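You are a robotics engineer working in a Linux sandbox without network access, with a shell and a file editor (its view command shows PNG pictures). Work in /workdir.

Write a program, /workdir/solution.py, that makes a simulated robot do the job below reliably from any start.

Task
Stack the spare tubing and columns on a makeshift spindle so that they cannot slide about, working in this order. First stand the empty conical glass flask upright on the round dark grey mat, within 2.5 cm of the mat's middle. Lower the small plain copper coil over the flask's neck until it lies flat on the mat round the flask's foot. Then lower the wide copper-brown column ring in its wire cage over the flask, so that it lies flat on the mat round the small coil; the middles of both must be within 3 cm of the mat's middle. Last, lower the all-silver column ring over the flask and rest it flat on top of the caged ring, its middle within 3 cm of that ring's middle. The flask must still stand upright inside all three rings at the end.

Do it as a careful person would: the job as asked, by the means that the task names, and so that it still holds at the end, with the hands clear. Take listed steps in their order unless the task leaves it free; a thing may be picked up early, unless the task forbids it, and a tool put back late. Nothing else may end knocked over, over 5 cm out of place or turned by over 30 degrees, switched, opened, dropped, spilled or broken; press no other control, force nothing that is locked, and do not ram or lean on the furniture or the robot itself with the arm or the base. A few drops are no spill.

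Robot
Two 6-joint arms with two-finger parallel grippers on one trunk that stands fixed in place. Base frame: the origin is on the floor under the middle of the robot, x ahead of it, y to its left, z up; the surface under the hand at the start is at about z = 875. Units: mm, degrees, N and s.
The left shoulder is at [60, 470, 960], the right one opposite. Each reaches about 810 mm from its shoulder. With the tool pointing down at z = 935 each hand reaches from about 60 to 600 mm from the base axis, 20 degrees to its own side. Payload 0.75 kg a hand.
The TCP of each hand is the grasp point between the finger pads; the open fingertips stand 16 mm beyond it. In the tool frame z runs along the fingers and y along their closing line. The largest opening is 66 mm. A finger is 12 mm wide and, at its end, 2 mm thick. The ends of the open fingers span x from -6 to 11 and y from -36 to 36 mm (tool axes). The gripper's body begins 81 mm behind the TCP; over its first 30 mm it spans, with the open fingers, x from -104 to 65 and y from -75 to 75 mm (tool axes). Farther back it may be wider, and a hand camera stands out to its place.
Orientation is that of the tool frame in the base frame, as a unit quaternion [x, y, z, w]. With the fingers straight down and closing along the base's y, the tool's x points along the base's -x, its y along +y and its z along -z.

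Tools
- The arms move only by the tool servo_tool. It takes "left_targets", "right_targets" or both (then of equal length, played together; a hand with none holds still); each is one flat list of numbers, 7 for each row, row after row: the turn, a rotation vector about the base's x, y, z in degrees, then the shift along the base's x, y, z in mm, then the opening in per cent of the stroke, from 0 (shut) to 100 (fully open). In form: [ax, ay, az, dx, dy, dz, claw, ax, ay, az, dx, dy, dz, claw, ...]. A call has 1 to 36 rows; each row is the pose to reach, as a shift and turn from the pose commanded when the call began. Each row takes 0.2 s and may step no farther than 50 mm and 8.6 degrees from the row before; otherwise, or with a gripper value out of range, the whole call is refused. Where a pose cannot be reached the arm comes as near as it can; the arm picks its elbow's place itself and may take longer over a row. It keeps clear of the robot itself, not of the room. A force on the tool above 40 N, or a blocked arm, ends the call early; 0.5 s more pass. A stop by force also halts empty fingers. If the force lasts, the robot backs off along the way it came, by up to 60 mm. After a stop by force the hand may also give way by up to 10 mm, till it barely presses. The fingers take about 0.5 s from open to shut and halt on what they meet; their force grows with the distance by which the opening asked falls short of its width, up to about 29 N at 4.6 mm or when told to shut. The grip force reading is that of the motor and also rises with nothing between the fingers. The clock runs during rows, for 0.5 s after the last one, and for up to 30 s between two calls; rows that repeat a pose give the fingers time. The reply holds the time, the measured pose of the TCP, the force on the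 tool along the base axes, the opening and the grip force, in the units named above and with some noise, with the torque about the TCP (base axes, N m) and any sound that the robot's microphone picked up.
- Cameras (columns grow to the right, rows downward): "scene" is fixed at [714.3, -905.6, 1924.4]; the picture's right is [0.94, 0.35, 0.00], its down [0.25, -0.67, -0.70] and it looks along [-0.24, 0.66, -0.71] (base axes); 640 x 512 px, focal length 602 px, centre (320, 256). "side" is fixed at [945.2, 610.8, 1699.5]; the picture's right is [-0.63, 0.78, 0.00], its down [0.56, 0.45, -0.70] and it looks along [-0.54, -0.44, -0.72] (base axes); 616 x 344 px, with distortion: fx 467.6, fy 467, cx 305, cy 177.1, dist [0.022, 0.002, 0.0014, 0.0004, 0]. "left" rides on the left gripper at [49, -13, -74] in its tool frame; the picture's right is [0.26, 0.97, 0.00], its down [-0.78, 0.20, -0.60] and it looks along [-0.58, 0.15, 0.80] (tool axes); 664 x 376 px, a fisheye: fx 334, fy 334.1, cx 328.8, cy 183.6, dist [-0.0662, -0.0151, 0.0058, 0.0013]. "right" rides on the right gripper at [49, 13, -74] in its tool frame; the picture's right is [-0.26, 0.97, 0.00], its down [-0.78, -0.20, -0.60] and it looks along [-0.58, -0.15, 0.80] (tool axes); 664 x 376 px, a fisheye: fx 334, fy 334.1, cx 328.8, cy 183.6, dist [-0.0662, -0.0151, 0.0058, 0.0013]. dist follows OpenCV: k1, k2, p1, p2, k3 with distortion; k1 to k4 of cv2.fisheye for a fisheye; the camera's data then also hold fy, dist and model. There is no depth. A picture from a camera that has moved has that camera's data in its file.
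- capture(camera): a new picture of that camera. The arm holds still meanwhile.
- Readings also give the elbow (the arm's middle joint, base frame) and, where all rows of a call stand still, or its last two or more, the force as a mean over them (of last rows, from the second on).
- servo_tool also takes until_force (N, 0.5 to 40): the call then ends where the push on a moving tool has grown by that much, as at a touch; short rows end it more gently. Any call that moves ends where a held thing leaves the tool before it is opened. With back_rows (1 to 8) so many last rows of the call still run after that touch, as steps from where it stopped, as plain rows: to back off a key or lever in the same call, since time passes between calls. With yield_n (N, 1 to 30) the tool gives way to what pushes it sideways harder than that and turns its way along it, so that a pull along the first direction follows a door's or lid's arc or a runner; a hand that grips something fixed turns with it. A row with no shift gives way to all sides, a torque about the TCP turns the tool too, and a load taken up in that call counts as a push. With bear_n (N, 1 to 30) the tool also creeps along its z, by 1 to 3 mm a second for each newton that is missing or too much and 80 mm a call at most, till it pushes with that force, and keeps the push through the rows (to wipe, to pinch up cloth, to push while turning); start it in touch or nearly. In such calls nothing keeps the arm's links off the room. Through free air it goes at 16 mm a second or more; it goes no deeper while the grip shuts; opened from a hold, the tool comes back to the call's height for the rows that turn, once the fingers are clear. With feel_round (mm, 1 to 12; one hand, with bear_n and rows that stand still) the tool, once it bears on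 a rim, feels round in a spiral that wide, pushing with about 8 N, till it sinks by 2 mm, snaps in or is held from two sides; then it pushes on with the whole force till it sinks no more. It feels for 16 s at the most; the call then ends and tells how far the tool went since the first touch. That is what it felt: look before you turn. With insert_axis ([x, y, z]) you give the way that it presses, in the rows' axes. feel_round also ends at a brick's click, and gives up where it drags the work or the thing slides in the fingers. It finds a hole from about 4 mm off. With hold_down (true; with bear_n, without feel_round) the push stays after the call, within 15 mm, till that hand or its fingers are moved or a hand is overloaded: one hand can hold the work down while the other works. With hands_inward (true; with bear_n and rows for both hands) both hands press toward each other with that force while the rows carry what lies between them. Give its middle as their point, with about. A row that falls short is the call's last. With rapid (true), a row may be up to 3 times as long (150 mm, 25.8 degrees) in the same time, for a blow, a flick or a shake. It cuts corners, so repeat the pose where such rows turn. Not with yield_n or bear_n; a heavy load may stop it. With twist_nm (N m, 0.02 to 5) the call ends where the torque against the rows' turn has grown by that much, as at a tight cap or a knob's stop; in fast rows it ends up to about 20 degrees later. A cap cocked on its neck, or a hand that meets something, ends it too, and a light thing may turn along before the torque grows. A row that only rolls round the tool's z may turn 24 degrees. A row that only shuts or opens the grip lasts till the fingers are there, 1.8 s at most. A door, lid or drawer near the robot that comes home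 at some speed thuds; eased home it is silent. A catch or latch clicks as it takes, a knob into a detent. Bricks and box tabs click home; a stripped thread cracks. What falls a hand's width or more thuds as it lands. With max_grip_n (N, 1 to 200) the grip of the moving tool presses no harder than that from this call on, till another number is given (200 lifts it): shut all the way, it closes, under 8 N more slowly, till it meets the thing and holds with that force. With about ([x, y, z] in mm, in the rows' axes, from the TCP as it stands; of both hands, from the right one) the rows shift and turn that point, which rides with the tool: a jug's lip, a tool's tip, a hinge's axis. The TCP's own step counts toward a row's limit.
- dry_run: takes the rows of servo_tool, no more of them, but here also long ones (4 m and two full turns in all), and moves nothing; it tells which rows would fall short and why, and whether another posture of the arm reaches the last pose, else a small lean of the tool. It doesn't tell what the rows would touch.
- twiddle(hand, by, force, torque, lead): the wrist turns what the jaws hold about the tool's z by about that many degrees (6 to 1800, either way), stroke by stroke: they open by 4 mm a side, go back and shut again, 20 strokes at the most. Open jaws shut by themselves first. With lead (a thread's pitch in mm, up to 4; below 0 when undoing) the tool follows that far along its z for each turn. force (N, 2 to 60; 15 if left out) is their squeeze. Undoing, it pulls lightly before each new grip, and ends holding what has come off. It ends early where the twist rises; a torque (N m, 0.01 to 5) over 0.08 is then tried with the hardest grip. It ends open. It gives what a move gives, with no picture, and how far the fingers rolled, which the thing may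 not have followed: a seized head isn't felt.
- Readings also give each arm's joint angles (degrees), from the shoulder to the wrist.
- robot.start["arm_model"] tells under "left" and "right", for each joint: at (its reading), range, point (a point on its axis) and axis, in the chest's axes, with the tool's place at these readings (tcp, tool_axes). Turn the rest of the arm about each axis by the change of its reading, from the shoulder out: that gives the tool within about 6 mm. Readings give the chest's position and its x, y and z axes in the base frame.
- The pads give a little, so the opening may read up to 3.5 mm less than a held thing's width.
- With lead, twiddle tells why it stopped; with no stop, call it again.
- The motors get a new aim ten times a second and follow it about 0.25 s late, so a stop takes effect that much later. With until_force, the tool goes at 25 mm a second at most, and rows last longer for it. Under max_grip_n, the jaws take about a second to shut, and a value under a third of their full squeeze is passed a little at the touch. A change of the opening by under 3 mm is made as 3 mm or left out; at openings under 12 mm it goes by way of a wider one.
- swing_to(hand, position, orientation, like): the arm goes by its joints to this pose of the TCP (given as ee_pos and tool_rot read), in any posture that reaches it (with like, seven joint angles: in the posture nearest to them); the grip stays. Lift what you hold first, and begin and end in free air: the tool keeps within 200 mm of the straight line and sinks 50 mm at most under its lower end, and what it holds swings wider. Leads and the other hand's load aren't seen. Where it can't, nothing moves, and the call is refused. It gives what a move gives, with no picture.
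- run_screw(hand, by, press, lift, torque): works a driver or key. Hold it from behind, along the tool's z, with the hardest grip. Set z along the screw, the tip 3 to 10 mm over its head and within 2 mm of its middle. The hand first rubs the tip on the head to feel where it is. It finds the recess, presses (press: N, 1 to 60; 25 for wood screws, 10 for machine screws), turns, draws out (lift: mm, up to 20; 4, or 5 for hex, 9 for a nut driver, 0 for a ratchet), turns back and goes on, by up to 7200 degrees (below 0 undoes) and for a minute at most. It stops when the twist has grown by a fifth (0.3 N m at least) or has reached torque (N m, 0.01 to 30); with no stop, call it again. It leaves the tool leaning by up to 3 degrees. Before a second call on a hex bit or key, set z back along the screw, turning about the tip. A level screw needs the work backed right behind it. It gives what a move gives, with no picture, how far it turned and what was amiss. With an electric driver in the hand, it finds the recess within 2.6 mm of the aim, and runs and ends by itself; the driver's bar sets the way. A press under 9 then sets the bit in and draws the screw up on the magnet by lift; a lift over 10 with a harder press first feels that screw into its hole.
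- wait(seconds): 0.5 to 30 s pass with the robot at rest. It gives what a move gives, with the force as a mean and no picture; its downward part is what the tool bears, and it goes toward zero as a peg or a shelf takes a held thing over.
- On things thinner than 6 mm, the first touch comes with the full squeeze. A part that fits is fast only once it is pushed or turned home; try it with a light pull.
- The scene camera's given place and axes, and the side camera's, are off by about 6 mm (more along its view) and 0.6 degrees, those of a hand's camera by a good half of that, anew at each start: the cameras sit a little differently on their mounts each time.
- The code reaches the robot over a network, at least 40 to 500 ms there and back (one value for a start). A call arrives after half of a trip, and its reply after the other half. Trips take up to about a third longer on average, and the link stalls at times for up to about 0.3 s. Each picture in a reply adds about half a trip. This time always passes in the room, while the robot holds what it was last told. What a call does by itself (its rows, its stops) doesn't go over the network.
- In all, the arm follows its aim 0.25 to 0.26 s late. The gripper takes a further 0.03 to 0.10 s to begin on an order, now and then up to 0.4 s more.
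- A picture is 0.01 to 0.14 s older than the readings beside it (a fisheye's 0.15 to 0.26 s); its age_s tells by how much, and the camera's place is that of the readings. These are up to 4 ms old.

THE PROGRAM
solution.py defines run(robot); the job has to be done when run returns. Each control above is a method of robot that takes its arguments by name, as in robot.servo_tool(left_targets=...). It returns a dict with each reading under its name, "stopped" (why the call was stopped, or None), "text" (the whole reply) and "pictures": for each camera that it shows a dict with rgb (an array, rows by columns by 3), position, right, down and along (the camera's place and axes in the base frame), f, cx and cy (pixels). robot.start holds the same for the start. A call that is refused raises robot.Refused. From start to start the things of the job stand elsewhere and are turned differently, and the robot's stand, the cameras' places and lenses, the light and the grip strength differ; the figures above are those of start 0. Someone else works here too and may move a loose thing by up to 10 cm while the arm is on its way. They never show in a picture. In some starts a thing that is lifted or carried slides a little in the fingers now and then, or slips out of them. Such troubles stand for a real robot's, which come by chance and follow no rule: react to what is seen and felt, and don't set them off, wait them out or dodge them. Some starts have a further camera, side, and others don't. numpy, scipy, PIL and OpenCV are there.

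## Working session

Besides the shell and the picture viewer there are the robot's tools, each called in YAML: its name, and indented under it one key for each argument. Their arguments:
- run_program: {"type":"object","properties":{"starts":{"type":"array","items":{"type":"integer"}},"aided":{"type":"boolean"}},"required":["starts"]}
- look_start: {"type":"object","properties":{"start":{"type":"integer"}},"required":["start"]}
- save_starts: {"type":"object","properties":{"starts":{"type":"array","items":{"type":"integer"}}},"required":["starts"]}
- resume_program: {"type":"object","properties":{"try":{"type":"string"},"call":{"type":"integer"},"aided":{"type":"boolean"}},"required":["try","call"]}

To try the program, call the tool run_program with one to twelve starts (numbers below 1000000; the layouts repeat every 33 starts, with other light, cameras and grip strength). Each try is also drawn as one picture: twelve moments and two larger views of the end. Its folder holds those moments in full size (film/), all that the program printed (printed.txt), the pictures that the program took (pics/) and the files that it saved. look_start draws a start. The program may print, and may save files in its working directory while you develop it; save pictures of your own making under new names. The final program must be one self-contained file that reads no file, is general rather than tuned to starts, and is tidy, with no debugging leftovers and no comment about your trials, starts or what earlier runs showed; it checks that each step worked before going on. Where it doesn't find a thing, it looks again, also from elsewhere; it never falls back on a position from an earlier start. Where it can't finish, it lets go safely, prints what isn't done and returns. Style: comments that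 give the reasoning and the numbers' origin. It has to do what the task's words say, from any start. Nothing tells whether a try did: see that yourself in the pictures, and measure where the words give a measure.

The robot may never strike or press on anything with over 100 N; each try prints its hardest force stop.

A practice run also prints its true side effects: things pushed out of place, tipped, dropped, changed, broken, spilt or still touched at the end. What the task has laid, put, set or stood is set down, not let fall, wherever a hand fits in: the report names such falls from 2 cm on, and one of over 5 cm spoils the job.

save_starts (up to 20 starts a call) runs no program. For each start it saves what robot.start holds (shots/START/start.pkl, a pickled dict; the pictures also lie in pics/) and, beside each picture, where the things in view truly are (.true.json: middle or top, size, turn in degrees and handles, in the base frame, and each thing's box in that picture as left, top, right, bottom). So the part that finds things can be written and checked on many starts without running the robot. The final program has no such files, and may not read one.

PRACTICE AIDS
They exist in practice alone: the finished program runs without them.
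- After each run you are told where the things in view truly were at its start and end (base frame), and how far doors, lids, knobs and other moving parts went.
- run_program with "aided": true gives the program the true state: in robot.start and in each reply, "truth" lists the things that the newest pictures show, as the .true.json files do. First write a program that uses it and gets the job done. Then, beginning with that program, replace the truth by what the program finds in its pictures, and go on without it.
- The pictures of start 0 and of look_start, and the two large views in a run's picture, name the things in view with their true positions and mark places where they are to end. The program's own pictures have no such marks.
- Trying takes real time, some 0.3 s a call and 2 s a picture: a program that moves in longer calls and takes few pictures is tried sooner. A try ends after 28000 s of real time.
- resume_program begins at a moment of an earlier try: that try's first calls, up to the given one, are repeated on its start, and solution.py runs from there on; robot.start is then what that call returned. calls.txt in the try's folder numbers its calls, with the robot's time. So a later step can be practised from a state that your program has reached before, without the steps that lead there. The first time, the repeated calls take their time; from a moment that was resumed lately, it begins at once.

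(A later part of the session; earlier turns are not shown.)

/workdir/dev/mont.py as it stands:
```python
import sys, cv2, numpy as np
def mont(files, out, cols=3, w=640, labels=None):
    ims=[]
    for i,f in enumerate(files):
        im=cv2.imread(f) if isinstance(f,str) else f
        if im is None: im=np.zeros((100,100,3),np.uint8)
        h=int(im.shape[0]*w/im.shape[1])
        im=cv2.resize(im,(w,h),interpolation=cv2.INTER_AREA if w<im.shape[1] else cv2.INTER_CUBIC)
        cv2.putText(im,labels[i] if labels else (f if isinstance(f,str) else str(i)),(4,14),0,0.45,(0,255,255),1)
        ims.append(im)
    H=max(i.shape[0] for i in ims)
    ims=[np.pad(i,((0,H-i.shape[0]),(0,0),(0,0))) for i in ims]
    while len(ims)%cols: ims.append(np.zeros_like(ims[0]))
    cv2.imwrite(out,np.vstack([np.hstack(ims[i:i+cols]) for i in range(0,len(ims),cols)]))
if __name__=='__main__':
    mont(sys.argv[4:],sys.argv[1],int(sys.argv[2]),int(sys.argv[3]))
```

```bash
cd /workdir; ls -R runs/003_start0; cat runs/003_start0/calls.txt; grep -v -E "^right_|^chest" runs/003_start0/printed.txt | cut -c1-700 | head -90
```

```text
runs/003_start0:
calls.txt
film
film.png
pics
printed.txt
solution.py

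runs/003_start0/film:
00_0s.png
01_0s.png
02_0s.png
03_7s.png
04_7s.png
05_7s.png
06_7s.png
07_7s.png
08_7s.png
09_9s.png
10_9s.png
11_9s.png

runs/003_start0/pics:
000_left.json
000_left.png
000_right.json
000_right.png
000_scene.json
000_scene.png
000_side.json
000_side.png
002_left.json
002_left.png
1 1.2 s servo_tool
2 1.5 s capture
3 3.1 s wait
4 3.5 s dry_run
5 4.7 s swing_to
6 6.5 s servo_tool
7 8.4 s servo_tool
['Refused', 'start']
dict_keys(['stopped', 'text', 'clock', 'left_ee_pos', 'left_tool_rot', 'left_force', 'left_wrist_torque', 'left_width', 'left_grasp_force', 'left_joint angles', 'left_elbow', 'right_ee_pos', 'right_tool_rot', 'right_force', 'right_wrist_torque', 'right_width', 'right_grasp_force', 'right_joint angles', 'right_elbow', 'chest position', 'chest axes', 'truth', 'pictures', 'arm_model'])
[{'name': 'conical flask', 'centre': [512.0, 204.0, 928.0], 'size': [62.0, 62.0, 106.0], 'yaw': -55.0, 'tilt': 0, 'foot_top_z': [875.0, 981.0]}, {'name': 'mouse mat', 'centre': [442.0, -16.0, 876.0], 'size': [202.0, 220.0, 3.0], 'yaw': 180.0, 'tilt': 0, 'foot_top_z': [875.0, 878.0]}, {'name': 'tubing coil', 'centre': [324.0, 204.0, 883.0], 'size': [110.0, 110.0, 16.0], 'yaw': 119.0, 'tilt': 0, 'foot_top_z': [875.0, 890.0]}, {'name': 'capillary column', 'centre': [409.0, 518.0, 892.0], 'size': [174.0, 165.0, 34.0], 'yaw': 163.0, 'tilt': 0, 'foot_top_z': [875.0, 909.0]}, {'name': 'packed column', 'centre': [437.0, -353.0, 892.0], 'size': [169.0, 165.0, 34.0], 'yaw': -100.0, 'tilt': 0, 'foot_to
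2.765068292617798
clock: 1.2
left_ee_pos: [344.5, 378.1, 1130.8]
left_tool_rot: [0.0, 1.0, 0.001, -0.003]
left_force: [-11.9, 2.1, -11.9]
left_wrist_torque: [-0.05, -0.36, 0.04]
left_width: 66.0
left_grasp_force: 0.1
left_joint angles: [17.9, -9.9, 0.0, 87.4, 0.0, 102.8, 17.8]
left_elbow: [66.8, 468.1, 1266.0]
left joints allow a turn about the tool's z of: [190.0, -150.0]
dict_keys(['stopped', 'text', 'clock', 'left_ee_pos', 'left_tool_rot', 'left_force', 'left_wrist_torque', 'left_width', 'left_grasp_force', 'left_joint angles', 'left_elbow', 'right_ee_pos', 'right_tool_rot', 'right_force', 'right_wrist_torque', 'right_width', 'right_grasp_force', 'right_joint angles', 'right_elbow', "left joints allow a turn about the tool's z of", 'chest position', 'chest axes', 'truth', 'pictures']) []
2.9976491928100586
taken
dict_keys(['stopped', 'text', 'taken', 'truth', 'pictures']) ['left']
3.030195951461792
clock: 3.1
left_ee_pos: [344.6, 378.3, 1132.0]
left_tool_rot: [0.0, 1.0, 0.001, -0.003]
left_force: [-9.3, 2.8, -10.8]
left_mean force: [-10.85, 2.25, -10.51]
left_wrist_torque: [-0.09, -0.39, 0.03]
left_width: 66.0
left_grasp_force: 0.0
left_joint angles: [17.9, -9.8, 0.0, 87.1, 0.0, 103.0, 17.8]
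left_elbow: [66.8, 468.1, 1266.0]
dict_keys(['stopped', 'text', 'clock', 'left_ee_pos', 'left_tool_rot', 'left_force', 'left_mean force', 'left_wrist_torque', 'left_width', 'left_grasp_force', 'left_joint angles', 'left_elbow', 'right_ee_pos', 'right_tool_rot', 'right_force', 'right_mean force', 'right_wrist_torque', 'right_width', 'right_grasp_force', 'right_joint angles', 'right_elbow', 'chest position', 'chest axes', 'truth', 'pictures']) []
{'stopped': None, 'text': 'left hand would fall short: row 1 (row 1: joint 5 at its end (1 is at the shoulder); short by 227.0 mm and 0.0 degrees; no clear posture reaches the last pose from here)', 'left hand would fall short': 'row 1 (row 1: joint 5 at its end (1 is at the shoulder); short by 227.0 mm and 0.0 degrees; no clear posture reaches the last pose from here)', 'truth': [{'name': 'conical flask', 'centre': [512.0, 204.0, 928.0], 'size': [62.0, 62.0, 106.0], 'yaw': -55.0, 'tilt': 0, 'foot_top_z': [875.0, 981.0]}, {'name': 'mouse mat', 'centre': [442.0, -16.0, 876.0], 'size': [202.0, 220.0, 3.0], 'yaw': 180.0, 'tilt': 0, 'foot_top_z': [875.0, 878.0]}, {'name': 'tubing coil', 'centre'
3.1962461471557617
clock: 4.7
left_ee_pos: [352.9, 397.6, 1093.1]
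left_tool_rot: [0.001, 1.0, 0.003, -0.012]
left_force: [13.2, -5.2, 7.7]
left_wrist_torque: [0.12, 0.33, 0.03]
left_width: 66.0
left_grasp_force: 0.0
left_joint angles: [13.8, -9.8, 0.0, 94.6, 0.1, 96.6, 13.7]
left_elbow: [67.9, 468.1, 1266.1]
dict_keys(['stopped', 'text', 'clock', 'left_ee_pos', 'left_tool_rot', 'left_force', 'left_wrist_torque', 'left_width', 'left_grasp_force', 'left_joint angles', 'left_elbow', 'right_ee_pos', 'right_tool_rot', 'right_force', 'right_wrist_torque', 'right_width', 'right_grasp_force', 'right_joint angles', 'right_elbow', 'chest position', 'chest axes', 'truth', 'pictures']) []
clock: 6.5
left_ee_pos: [352.6, 399.7, 1092.3]
left_tool_rot: [0.001, 1.0, 0.003, -0.012]
left_force: [9.7, -0.7, 3.3]
left_mean force: [10.07, -2.39, 3.91]
left_wrist_torque: [-0.09, -0.04, -0.06]
left_width: 0.0
left_grasp_force: 22.9
left_joint angles: [13.5, -9.8, 0.0, 94.8, -0.1, 96.5, 13.4]
left_elbow: [66.8, 468.0, 1266.1]
left joints allow a turn about the tool's z of: [180.0, -160.0]
clock: 8.4
left_ee_pos: [352.4, 399.7, 1092.3]
left_tool_rot: [0.001, 1.0, 0.003, -0.012]
left_force: [9.2, -1.2, 1.9]
left_mean force: [9.38, -1.43, 3.11]
left_wrist_torque: [-0.12, -0.05, -0.06]
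left_width: 0.0
left_grasp_force: 22.5
left_joint angles: [13.6, -9.9, 0.0, 94.9, -0.1, 96.5, 13.4]
left_elbow: [66.8, 468.0, 1266.1]
right joints allow a turn about the tool's z of: [110.0, -230.0]
[]
```

View /workdir/runs/003_start0/film.png

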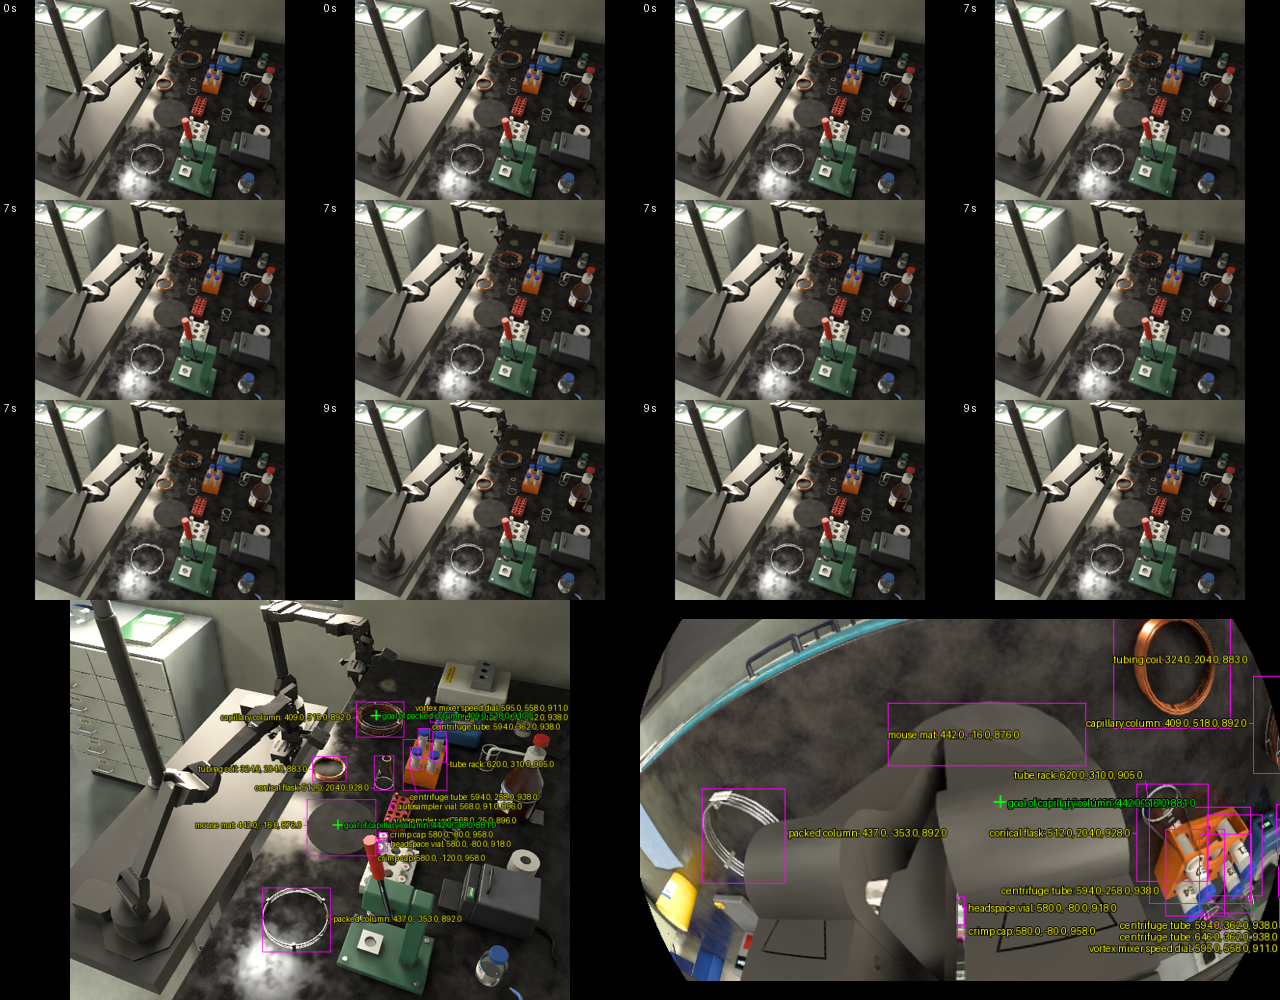

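```bash
cd /workdir; cat > dev/base.py <<'E'
import pickle, json, glob, numpy as np, cv2
from scipy.spatial.transform import Rotation as Rot
def truth(s):
    T={}
    for f in glob.glob(f'/workdir/shots/{s}/pics/*.true.json'):
        for t in json.load(open(f))['things']:
            T[t['name']]=t
    return T
def start(s): return pickle.load(open(f'/workdir/shots/{s}/start.pkl','rb'))
def loadpic(path):
    d=json.load(open(path[:-4]+'.json')); d['rgb']=cv2.imread(path)[:,:,::-1].copy(); return d
class Cam:
    def __init__(s,p):
        s.p=np.array(p['position'],float)
        M=np.array([p['right'],p['down'],p['along']],float).T
        u,_,vt=np.linalg.svd(M); s.R=u@vt
        s.f=p['f'];s.fy=p.get('fy',s.f);s.cx=p['cx'];s.cy=p['cy'];s.model=p.get('model');s.dist=p.get('dist');s.rgb=p['rgb']
    def pix(s,X):
        x,y,z=X[...,0],X[...,1],X[...,2]
        if s.model=='fisheye':
            r=np.hypot(x,y)+1e-9; t=np.arctan2(r,z); k=s.dist; t2=t*t
            d=t*(1+t2*(k[0]+t2*(k[1]+t2*(k[2]+t2*k[3]))))/r
            a,b=x*d,y*d
        else:
            a,b=x/z,y/z
            if s.dist is not None:
                k1,k2,p1,p2,k3=s.dist; r2=a*a+b*b; g=1+r2*(k1+r2*(k2+r2*k3))
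                a,b=a*g+2*p1*a*b+p2*(r2+2*a*a), b*g+p1*(r2+2*b*b)+2*p2*a*b
        return np.stack([s.f*a+s.cx,s.fy*b+s.cy],-1)
    def proj(s,P): return s.pix((np.asarray(P,float)-s.p)@s.R)
    def ray(s,uv):
        uv=np.asarray(uv,float); a=(uv[...,0]-s.cx)/s.f; b=(uv[...,1]-s.cy)/s.fy
        if s.model=='fisheye':
            d=np.hypot(a,b)+1e-9; t=d.copy(); k=s.dist
            for _ in range(20): t2=t*t; t=d/(1+t2*(k[0]+t2*(k[1]+t2*(k[2]+t2*k[3]))))
            v=np.stack([a/d*np.sin(t),b/d*np.sin(t),np.cos(t)],-1)
        else:
            v=np.stack([a,b,np.ones_like(a)],-1)
            for _ in range(8):
                e=s.pix(v)-uv; v[...,0]-=e[...,0]/s.f; v[...,1]-=e[...,1]/s.fy
            v/=np.linalg.norm(v,axis=-1,keepdims=True)
        return v@s.R.T
    def onplane(s,uv,z):
        d=s.ray(uv); return s.p+d*((z-s.p[2])/d[...,2])[...,None]
def circ(c,r,z,n=90):
    a=np.arange(n)*2*np.pi/n
    return np.stack([c[0]+r*np.cos(a),c[1]+r*np.sin(a),np.full(n,z)],-1)
def toolR(az,lean=0,tilt=0):
    "az: azimuth the D405 side (tool -x) points to; lean: about tool y, fingers toward az; tilt about tool x"
    R=Rot.from_euler('z',az,degrees=True).as_matrix()@np.diag([-1.,1,-1])
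    return R@Rot.from_euler('x',tilt,degrees=True).as_matrix()@Rot.from_euler('y',-lean,degrees=True).as_matrix()
class Arm:
    def __init__(s,robot,side):
        s.r=robot;s.side=side;s.last=robot.start
        s.p=np.array(robot.start[side+'_ee_pos'],float);s.R=Rot.from_quat(robot.start[side+'_tool_rot']).as_matrix();s.claw=100
    def go(s,p=None,R=None,claw=None,step=30,hold=1,**kw):
        p=s.p if p is None else np.array(p,float);R=s.R if R is None else R;claw=s.claw if claw is None else claw
        d=p-s.p; w=Rot.from_matrix(R@s.R.T).as_rotvec(degrees=True)
        n=int(max(1,np.ceil(np.linalg.norm(d)/step),np.ceil(np.linalg.norm(w)/7)))
        n=min(n,36-hold)
        rows=[]
        for i in list(range(1,n+1))+[n]*hold: rows+=list(w*i/n)+list(d*i/n)+[claw]
        s.last=s.r.servo_tool(**{s.side+'_targets':[float(x) for x in rows]},**kw)
        s.p,s.R,s.claw=p,R,claw
        m=np.array(s.last[s.side+'_ee_pos']);Rm=Rot.from_quat(s.last[s.side+'_tool_rot']).as_matrix()
        print(s.side,'cmd',p.round(1),'err',(m-p).round(1),Rot.from_matrix(Rm@R.T).as_rotvec(degrees=True).round(1),'F',s.last[s.side+'_force'],'w',s.last[s.side+'_width'],s.last[s.side+'_grasp_force'],s.last[s.side+'_joint angles'],s.last['stopped'],flush=True)
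        return s.last
class Log:
    def __init__(s,robot): s.r=robot; s.L=[]
    def cap(s,cam,tag,arm=None):
        p=s.r.capture(camera=cam)['pictures'][cam]
        e={'cam':cam,'tag':tag,'pic':p}
        if arm is not None: e['read']={k:v for k,v in arm.last.items() if k not in('pictures','text')}
        s.L.append(e); pickle.dump(s.L,open('log.pkl','wb'))
E
cat > solution.py <<'E'
import sys; sys.path.insert(0,'/workdir/dev')
from base import *
def run(robot):
    T=truth(0)
    L=Arm(robot,'left');R=Arm(robot,'right');g=Log(robot)
    # look at the left gripper with the right camera
    L.go([380,230,1100],toolR(0))
    R.go([330,-20,1090],toolR(70,35))
    g.cap('right','gripper',R);g.cap('scene','g',L);g.cap('side','g',L)
    L.go([380,170,1100],toolR(-45),claw=10,hold=3);g.cap('right','gripper',L)
    L.go([380,170,1100],toolR(-110));g.cap('right','gripper',L)
    L.go([380,170,1100],toolR(-20));g.cap('right','gripper',L)
    L.go([380,170,1100],toolR(70));g.cap('right','gripper',L)
    L.go([380,230,1100],toolR(0),claw=100)
    c=np.array(T['packed column']['centre'])
    for dx,dy,z,az in [(-20,0,1080,0),(0,0,1000,0),(-70,20,980,70),(-75,0,940,90)]:
        R.go([c[0]+dx-30,c[1]+dy,z+40],toolR(az)); R.go([c[0]+dx,c[1]+dy,z],toolR(az));g.cap('right','silver',R)
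    R.go([330,-300,1100],toolR(0))
    c=np.array(T['capillary column']['centre'])
    for dx,dy,z,az in [(-20,0,1080,0),(0,0,1000,0),(-70,20,980,-70),(-75,0,940,-90)]:
        L.go([c[0]+dx,c[1]+dy,z],toolR(az));g.cap('left','cage',L)
    L.go([330,300,1080],toolR(-45))
    c=np.array(T['tubing coil']['centre'])
    for dx,dy,z,az in [(0,0,1020,-40),(0,0,960,-40),(-20,50,940,0)]:
        L.go([c[0]+dx,c[1]+dy,z],toolR(az));g.cap('left','coil',L)
    L.go([400,250,1080],toolR(-30))
    c=np.array(T['conical flask']['centre'])
    for dx,dy,z,az,le in [(-40,20,1070,-30,0),(0,0,1030,-30,0),(0,0,1030,-30,20),(-70,40,1010,-30,30)]:
        L.go([c[0]+dx,c[1]+dy,z],toolR(az,le));g.cap('left','flask',L)
E
```

```text
(no output)
```

run_program:
  starts: [0]

```text
start 0: the program ran to its end; ended at 81 s after 51 calls; force stops 0; side effects: none; picture: runs/004_start0/film.png
truly, at the start (base frame, mm): conical flask middle [512.0, 204.0, 928.0], turned -55.0 degrees; mouse mat middle [442.0, -16.0, 876.0], turned 180.0 degrees; tubing coil middle [324.0, 204.0, 883.0], turned 119.0 degrees; capillary column middle [409.0, 518.0, 892.0], turned 163.0 degrees; packed column middle [437.0, -353.0, 892.0], turned -100.0 degrees; centrifuge tube middle [594.0, 362.0, 938.0], turned -90.0 degrees; centrifuge tube middle [594.0, 258.0, 938.0], turned -90.0 degrees; crimp cap middle [580.0, -80.0, 958.0], turned -90.0 degrees; autosampler vial middle [568.0, 25.0, 896.0], turned -90.0 degrees; crimp cap middle [580.0, -120.0, 958.0], turned -90.0 degrees; headspace vial middle [580.0, -80.0, 918.0], turned -90.0 degrees; centrifuge tube middle [646.0, 362.0, 938.0], turned -90.0 degrees; autosampler vial middle [568.0, 91.0, 896.0], turned -90.0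 degrees; tube rack middle [620.0, 310.0, 905.0], turned -90.0 degrees; crimp cap middle [580.0, -160.0, 958.0], turned -90.0 degrees; headspace vial middle [580.0, -120.0, 918.0], turned -90.0 degrees
truly, at the end (base frame, mm): conical flask middle [512.0, 204.0, 928.0], turned -55.0 degrees; mouse mat middle [442.0, -16.0, 876.0], turned 180.0 degrees; tubing coil middle [324.0, 204.0, 883.0], turned 119.0 degrees; capillary column middle [409.0, 518.0, 892.0], turned 163.0 degrees; packed column middle [437.0, -353.0, 892.0], turned -100.0 degrees; centrifuge tube middle [594.0, 258.0, 938.0], turned -90.0 degrees; autosampler vial middle [568.0, 135.0, 896.0], turned -90.0 degrees; centrifuge tube middle [594.0, 362.0, 938.0], turned -90.0 degrees; centrifuge tube middle [646.0, 258.0, 938.0], turned -90.0 degrees; tube rack middle [620.0, 310.0, 905.0], turned -90.0 degrees; autosampler vial middle [568.0, 91.0, 896.0], turned -90.0 degrees; autosampler vial middle [612.0, 135.0, 896.0], turned -90.0 degrees; centrifuge tube middle [646.0, 362.0, 938.0], turned -90.0 degrees; vial rack middle [590.0, 80.0, 885.0], turned -90.0 degrees; autosampler vial middle [612.0, 91.0, 896.0], turned -90.0 degrees; autosampler vial middle [568.0, 25.0, 896.0], turned -90.0 degrees
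truly, parts that move: crimping ram slides from 0 (shut) to 45 (open) mm: -0 at the start, -0 to -0 on the way, -0 at the end; crimping press lever turns from 0 (shut) to 65 (open) degrees: -0 at the start, -0 to -0 on the way, -0 at the end; vortex mixer speed dial turns from 0 (shut) to 240 (open) degrees: 0 at the start, 0 to 0 on the way, 0 at the end; block heater power switch turns from 0 (shut) to 20 (open) degrees: -0 at the start, -0 to -0 on the way, -0 at the end; vortex mixer cup slides from 0 (shut) to 3 (open) mm: -0 at the start, -0 to -0 on the way, -0 at the end; block heater heat dial turns from 0 (shut) to 270 (open) degrees: 0 at the start, 0 to 0 on the way, 0 at the end
.1 [25.1, -7.5, 0.0, 105.6, 1.4, 83.8, -44.6] None
right cmd [ 367. -333.  980.] err [-0.6 -0.2 12.8] [ 1.   1.2 -0.2] F [2.2, 0.9, 6.4] w 66.0 0.0 [23.3, -2.6, 0.0, 106.0, 1.3, 77.2, -46.9] None
right cmd [ 332. -353.  980.] err [ 0.9 -0.2  3.3] [ 0.2  2.8 -0.1] F [11.9, 5.5, 0.6] w 66.0 0.0 [22.3, -8.0, 0.0, 114.0, 1.2, 76.6, -67.9] None
right cmd [ 362. -353.  940.] err [-1.8 -0.3 11.1] [0.6 1.7 0.2] F [-2.9, -1.0, 4.5] w 66.0 0.0 [20.5, -2.2, 0.0, 113.9, 1.2, 69.6, -70.0] None
right cmd [ 330. -300. 1100.] err [ 1.8 -3.1  1.3] [0.5 0.8 0.2] F [-2.2, -3.0, -9.4] w 66.0 0.0 [31.1, -6.9, 0.0, 90.0, 0.8, 97.4, 30.9] None
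left cmd [ 389.  518. 1080.] err [-0.3 -1.3 -2.8] [-0.5  0.7 -0.1] F [4.9, -0.3, 2.8] w 65.8 0.0 [-8.3, -4.7, 0.0, 92.2, 0.3, 93.3, -8.4] None
left cmd [ 409.  518. 1000.] err [-1.6  0.2  2.4] [-0.3 -0.5  0. ] F [2.8, 1.7, 6.9] w 65.8 0.0 [-8.1, -0.9, 0.0, 102.1, 0.3, 78.3, -8.3] None
left cmd [339. 538. 980.] err [ 1.  -0.4 -0.9] [-1.   1.5 -0. ] F [14.1, 2.4, 3.9] w 65.8 0.1 [-14.0, -9.9, 0.0, 116.8, 0.6, 74.9, -84.2] None
left cmd [334. 518. 940.] err [-0.8  0.8  5.3] [-0.8  1.   0.3] F [6.1, 1.6, 5.5] w 65.8 0.0 [-10.5, -10.0, 0.0, 123.8, 0.6, 67.3, -100.4] None
left cmd [ 330.  300. 1080.] err [-1.4  1.7  0.5] [-0.6  0.  -0. ] F [-10.3, 6.9, -9.4] w 65.8 0.0 [31.7, -8.2, 0.0, 95.4, 0.5, 92.6, -13.5] None
left cmd [ 324.  204. 1020.] err [-2.4  6.2 -0.9] [0.1 0.3 0. ] F [-9.8, 11.5, -4.6] w 65.8 0.1 [44.7, 2.5, 0.0, 94.9, 0.2, 83.0, 4.7] None
left cmd [324. 204. 960.] err [1.3 2.2 5.1] [-0.5 -0.3  0. ] F [1.6, -1.5, 7.1] w 65.8 0.1 [44.8, 5.1, 0.0, 102.1, 0.2, 72.4, 4.7] None
left cmd [304. 254. 940.] err [-2.6  0.5 -5.4] [ 0.9  0.9 -0.5] F [11.7, -11.1, 0.3] w 65.8 0.0 [41.8, -0.7, 0.0, 115.6, -0.1, 66.4, 41.3] None
left cmd [ 400.  250. 1080.] err [-2.4  2.7 -2.3] [-0.2  0.3  0.1] F [-14.1, 7.9, -11.3] w 65.8 0.1 [32.6, 8.6, 0.0, 75.7, 0.3, 96.0, 2.7] None
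left cmd [ 472.  224. 1070.] err [-3.2  2.  -4. ] [-0.1  0.4  0.1] F [-20.2, 12.1, -11.7] w 65.8 0.1 [30.7, 25.6, 0.0, 52.7, 0.3, 102.0, 0.8] None
left cmd [ 512.  204. 1030.] err [-3.1  1.3 -5.3] [-0.1  0.5  0.1] F [-25.6, 13.8, -11.5] w 65.8 0.1 [30.4, 37.2, 0.0, 41.1, 0.4, 102.2, 0.5] None
left cmd [ 512.  204. 1030.] err [  1.   -0.2 -18.2] [ 0.8  1.9 -0.3] F [19.4, -12.3, 5.6] w 65.8 0.2 [30.3, 21.3, 0.0, 71.8, 0.3, 69.0, 0.0] None
left cmd [ 442.  244. 1010.] err [  1.9   2.1 -11.2] [ 0.7  1.5 -0.3] F [14.7, -7.9, 2.6] w 65.8 0.1 [30.2, 0.4, 0.0, 106.1, 0.3, 45.1, -0.3] None
```

```bash
cd /workdir; head -14 runs/004_start0/printed.txt; ls runs/004_start0/pics/*.png; python3 dev/mont.py dev/m1.png 2 900 $(ls runs/004_start0/pics/*.png | sed -n '5p;8,11p;7p')
```

```text
left cmd [ 380.  230. 1100.] err [ 1.   3.2 -1.5] [0.2 0.2 0.1] F [-13.4, 10.1, -10.6] w 66.0 0.1 [36.4, 8.7, 0.0, 71.6, 0.0, 100.1, 36.5] None
right cmd [ 330.  -20. 1090.] err [  1.2   3.1 -12. ] [-1.2  2.3  0.6] F [10.7, 17.3, 6.8] w 66.0 0.1 [55.5, 12.5, 0.0, 76.5, 11.2, 59.6, -17.5] None
left cmd [ 380.  170. 1100.] err [ 2.2  1.7 -0.7] [-0.2  0.1  0.5] F [-14.9, 13.9, -12.2] w 6.0 0.0 [42.7, 17.6, 0.0, 58.7, 0.2, 103.7, -1.8] None
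left cmd [ 380.  170. 1100.] err [ 0.5  0.  -1.9] [-0.1  1.1  0.4] F [-3.3, 2.6, -0.7] w 6.0 0.1 [42.8, 18.2, 0.0, 58.0, 0.7, 104.5, -66.7] None
left cmd [ 380.  170. 1100.] err [ 2.1 -0.6 -4. ] [ 0.4  0.2 -0. ] F [3.7, -3.2, 4.7] w 6.0 0.0 [43.0, 18.2, 0.0, 58.4, -0.1, 103.8, 22.9] None
left cmd [ 380.  170. 1100.] err [ 0.   0.3 -3. ] [ 1.1  0.2 -0.4] F [-12.3, 13.3, -13.1] w 6.0 0.0 [43.4, 18.2, 0.0, 58.2, -0.7, 104.5, 112.8] None
left cmd [ 380.  230. 1100.] err [  4.7  -2.9 -10.2] [1.1 1.  0. ] F [14.8, -13.0, 9.3] w 65.8 0.1 [36.9, 10.7, 0.0, 70.5, -0.3, 100.3, 36.8] None
right cmd [ 387. -353. 1120.] err [-0.9 -2.3  5. ] [ 1.1 -0.2  0.3] F [-11.7, -4.4, -10.7] w 66.0 0.1 [18.7, -1.7, 0.0, 79.6, 1.1, 101.6, 18.5] None
right cmd [ 417. -353. 1080.] err [-3.3 -1.1 10.4] [ 1.3 -0.5 -0.1] F [0.7, 2.4, 7.4] w 66.0 0.2 [17.6, 2.2, 0.0, 81.6, 1.1, 95.4, 17.7] None
right cmd [ 407. -353. 1040.] err [ 0.5 -1.1 -0.7] [0.7 1.4 0.1] F [16.9, 6.2, 5.6] w 66.0 0.0 [17.9, 2.1, 0.0, 91.5, 1.1, 87.5, 17.7] None
right cmd [ 437. -353. 1000.] err [-3.6  0.   8.8] [ 1.1 -0.3 -0.1] F [-0.9, 0.4, 5.1] w 66.0 0.1 [16.9, 6.3, 0.0, 91.9, 1.1, 81.2, 16.8] None
right cmd [ 337. -333. 1020.] err [ 2.  -0.8  2.9] [ 0.4  2.2 -0.5] F [14.8, 5.7, 3.1] w 66.0 0.1 [25.1, -7.5, 0.0, 105.6, 1.4, 83.8, -44.6] None
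right cmd [ 367. -333.  980.] err [-0.6 -0.2 12.8] [ 1.   1.2 -0.2] F [2.2, 0.9, 6.4] w 66.0 0.0 [23.3, -2.6, 0.0, 106.0, 1.3, 77.2, -46.9] None
right cmd [ 332. -353.  980.] err [ 0.9 -0.2  3.3] [ 0.2  2.8 -0.1] F [11.9, 5.5, 0.6] w 66.0 0.0 [22.3, -8.0, 0.0, 114.0, 1.2, 76.6, -67.9] None
runs/004_start0/pics/000_left.png
runs/004_start0/pics/000_right.png
runs/004_start0/pics/000_scene.png
runs/004_start0/pics/000_side.png
runs/004_start0/pics/004_right.png
runs/004_start0/pics/005_scene.png
runs/004_start0/pics/006_side.png
runs/004_start0/pics/008_right.png
runs/004_start0/pics/011_right.png
runs/004_start0/pics/013_right.png
runs/004_start0/pics/016_right.png
runs/004_start0/pics/021_right.png
runs/004_start0/pics/024_right.png
runs/004_start0/pics/028_right.png
runs/004_start0/pics/032_right.png
runs/004_start0/pics/036_left.png
runs/004_start0/pics/039_left.png
runs/004_start0/pics/041_left.png
runs/004_start0/pics/044_left.png
runs/004_start0/pics/048_left.png
runs/004_start0/pics/050_left.png
runs/004_start0/pics/052_left.png
runs/004_start0/pics/056_left.png
runs/004_start0/pics/059_left.png
runs/004_start0/pics/061_left.png
runs/004_start0/pics/063_left.png
```

View /workdir/dev/m1.png

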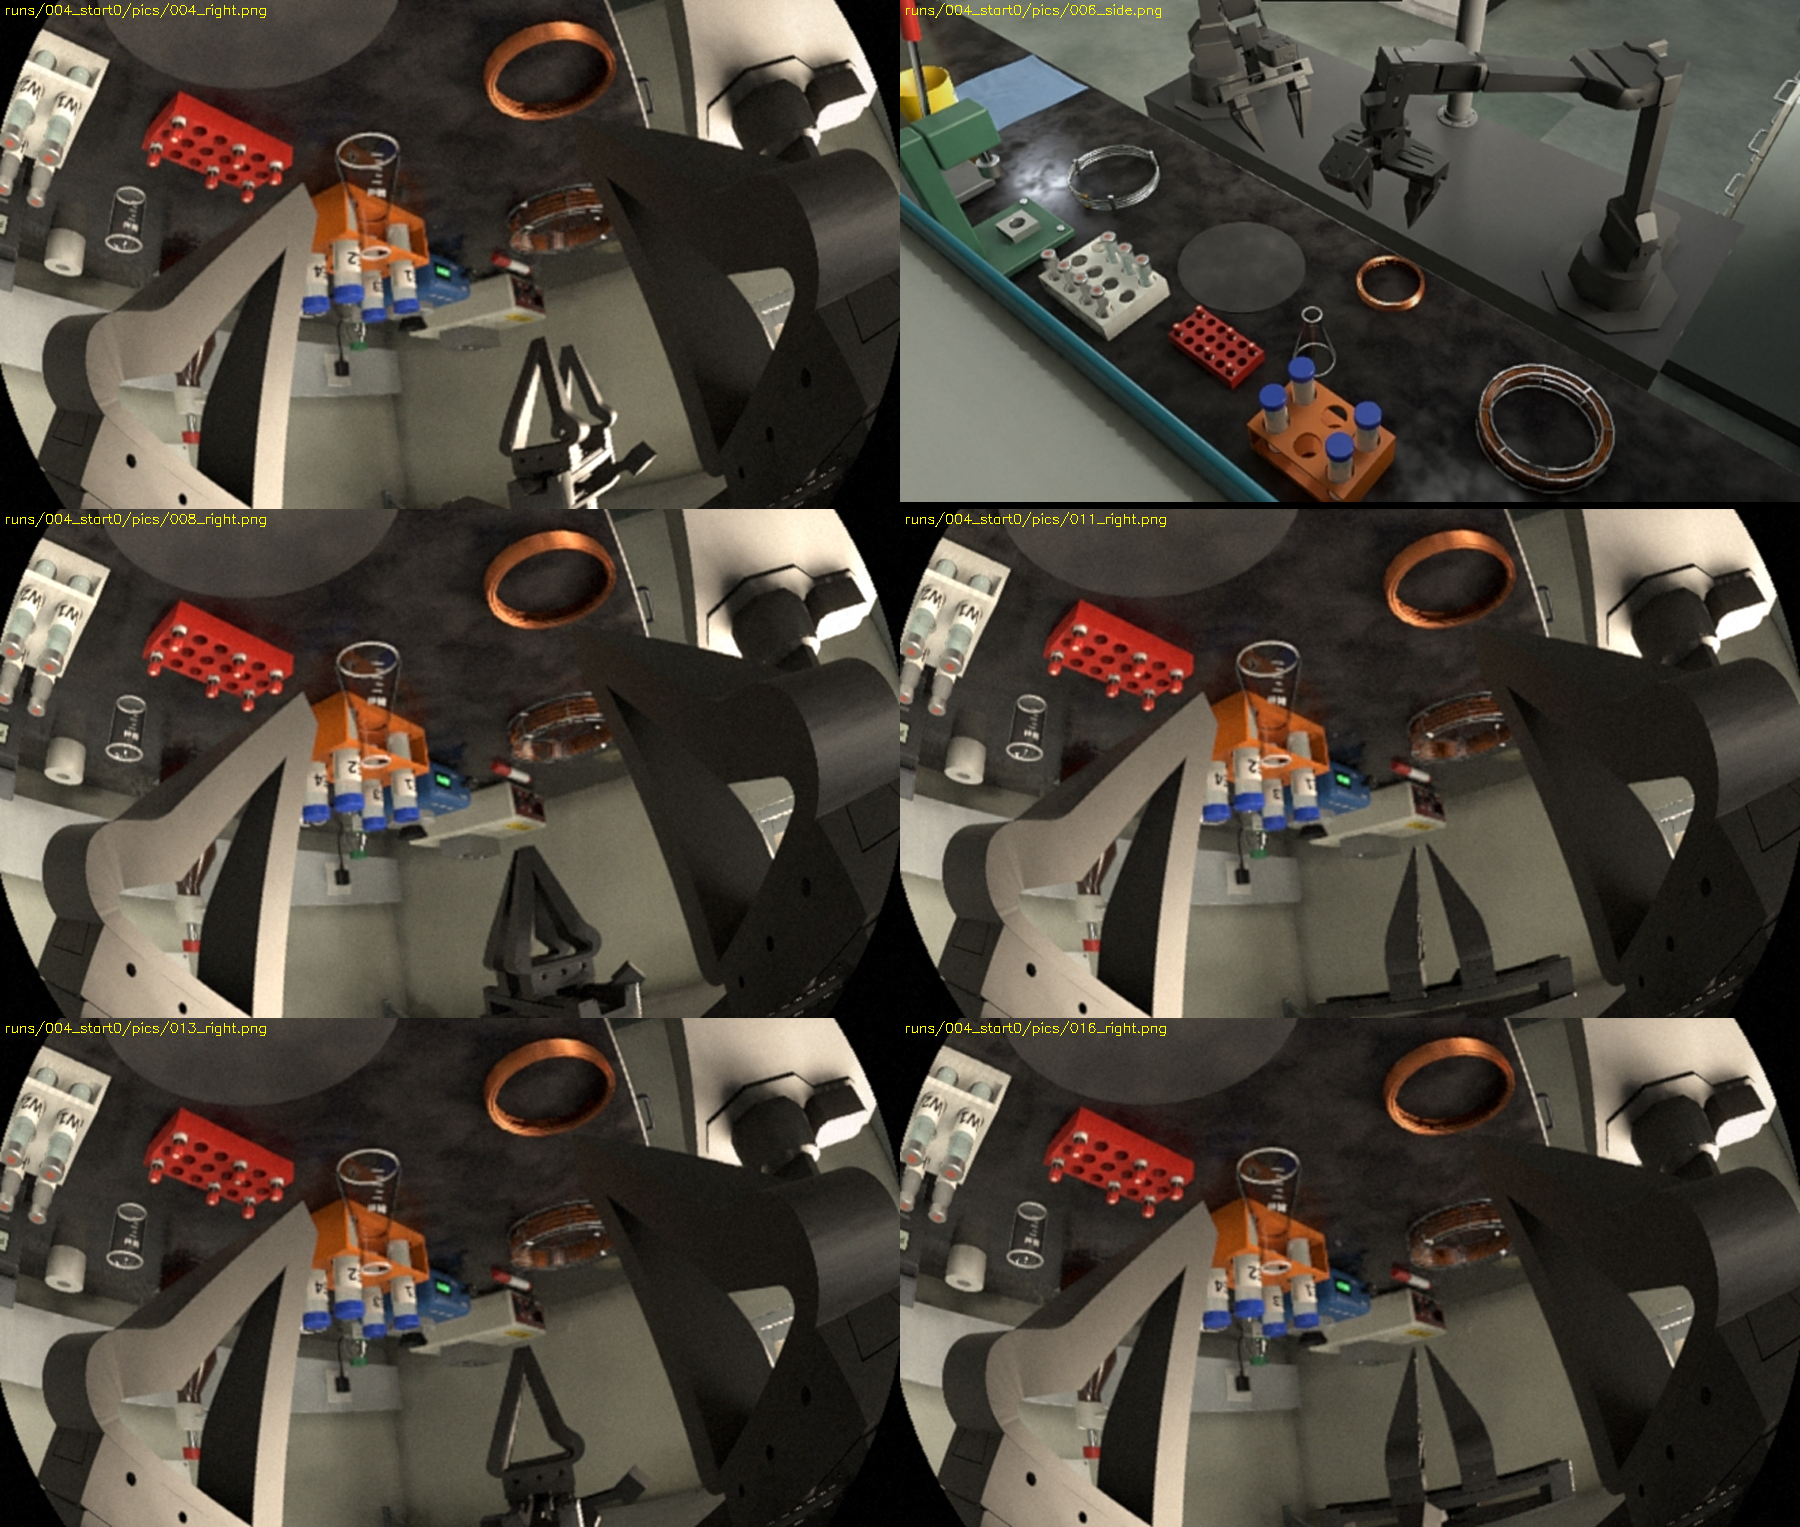

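```bash
cd /workdir; cat > dev/grip.py <<'E'
import sys; sys.path.insert(0,'dev')
from base import *
from mont import mont
L=pickle.load(open('runs/004_start0/log.pkl','rb'))
G=[e for e in L if e['tag']=='gripper'][1:]
ims=[]
for e,ax in zip(G[1:4],[1,0,1]):
    c=Cam(e['pic']);p=np.array(e['read']['left_ee_pos']);R=Rot.from_quat(e['read']['left_tool_rot']).as_matrix()
    print('cam in tool',(c.p-p)@R)
    u,v=np.meshgrid(np.arange(-130,130,0.4),np.arange(-140,50,0.4))
    P=p+u[...,None]*R[:,ax]+v[...,None]*R[:,2]
    uv=c.proj(P).astype(np.float32)
    im=cv2.remap(c.rgb[:,:,::-1],uv[...,0],uv[...,1],cv2.INTER_CUBIC)
    im=(255*(im/255.)**0.6).astype(np.uint8)
    for k in range(-120,130,20):
        x=int((k+130)/0.4); cv2.line(im,(x,0),(x,im.shape[0]),(0,160,0) if k else (0,0,255),1)
    for k in range(-140,50,20):
        y=int((k+140)/0.4); cv2.line(im,(0,y),(im.shape[1],y),(0,160,0) if k else (0,0,255),1)
    ims.append(im)
mont(ims,'dev/m1.png',3,650)
E
python3 dev/grip.py; python3 dev/mont.py dev/m2.png 3 664 $(ls runs/004_start0/pics/*.png | sed -n '12,26p')
```

```text
cam in tool [-275.09384562    4.49865973  -14.06798352]
cam in tool [  -4.93283592 -274.92102859  -20.05779569]
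cam in tool [275.14081609  -8.49581695 -22.92536616]
```

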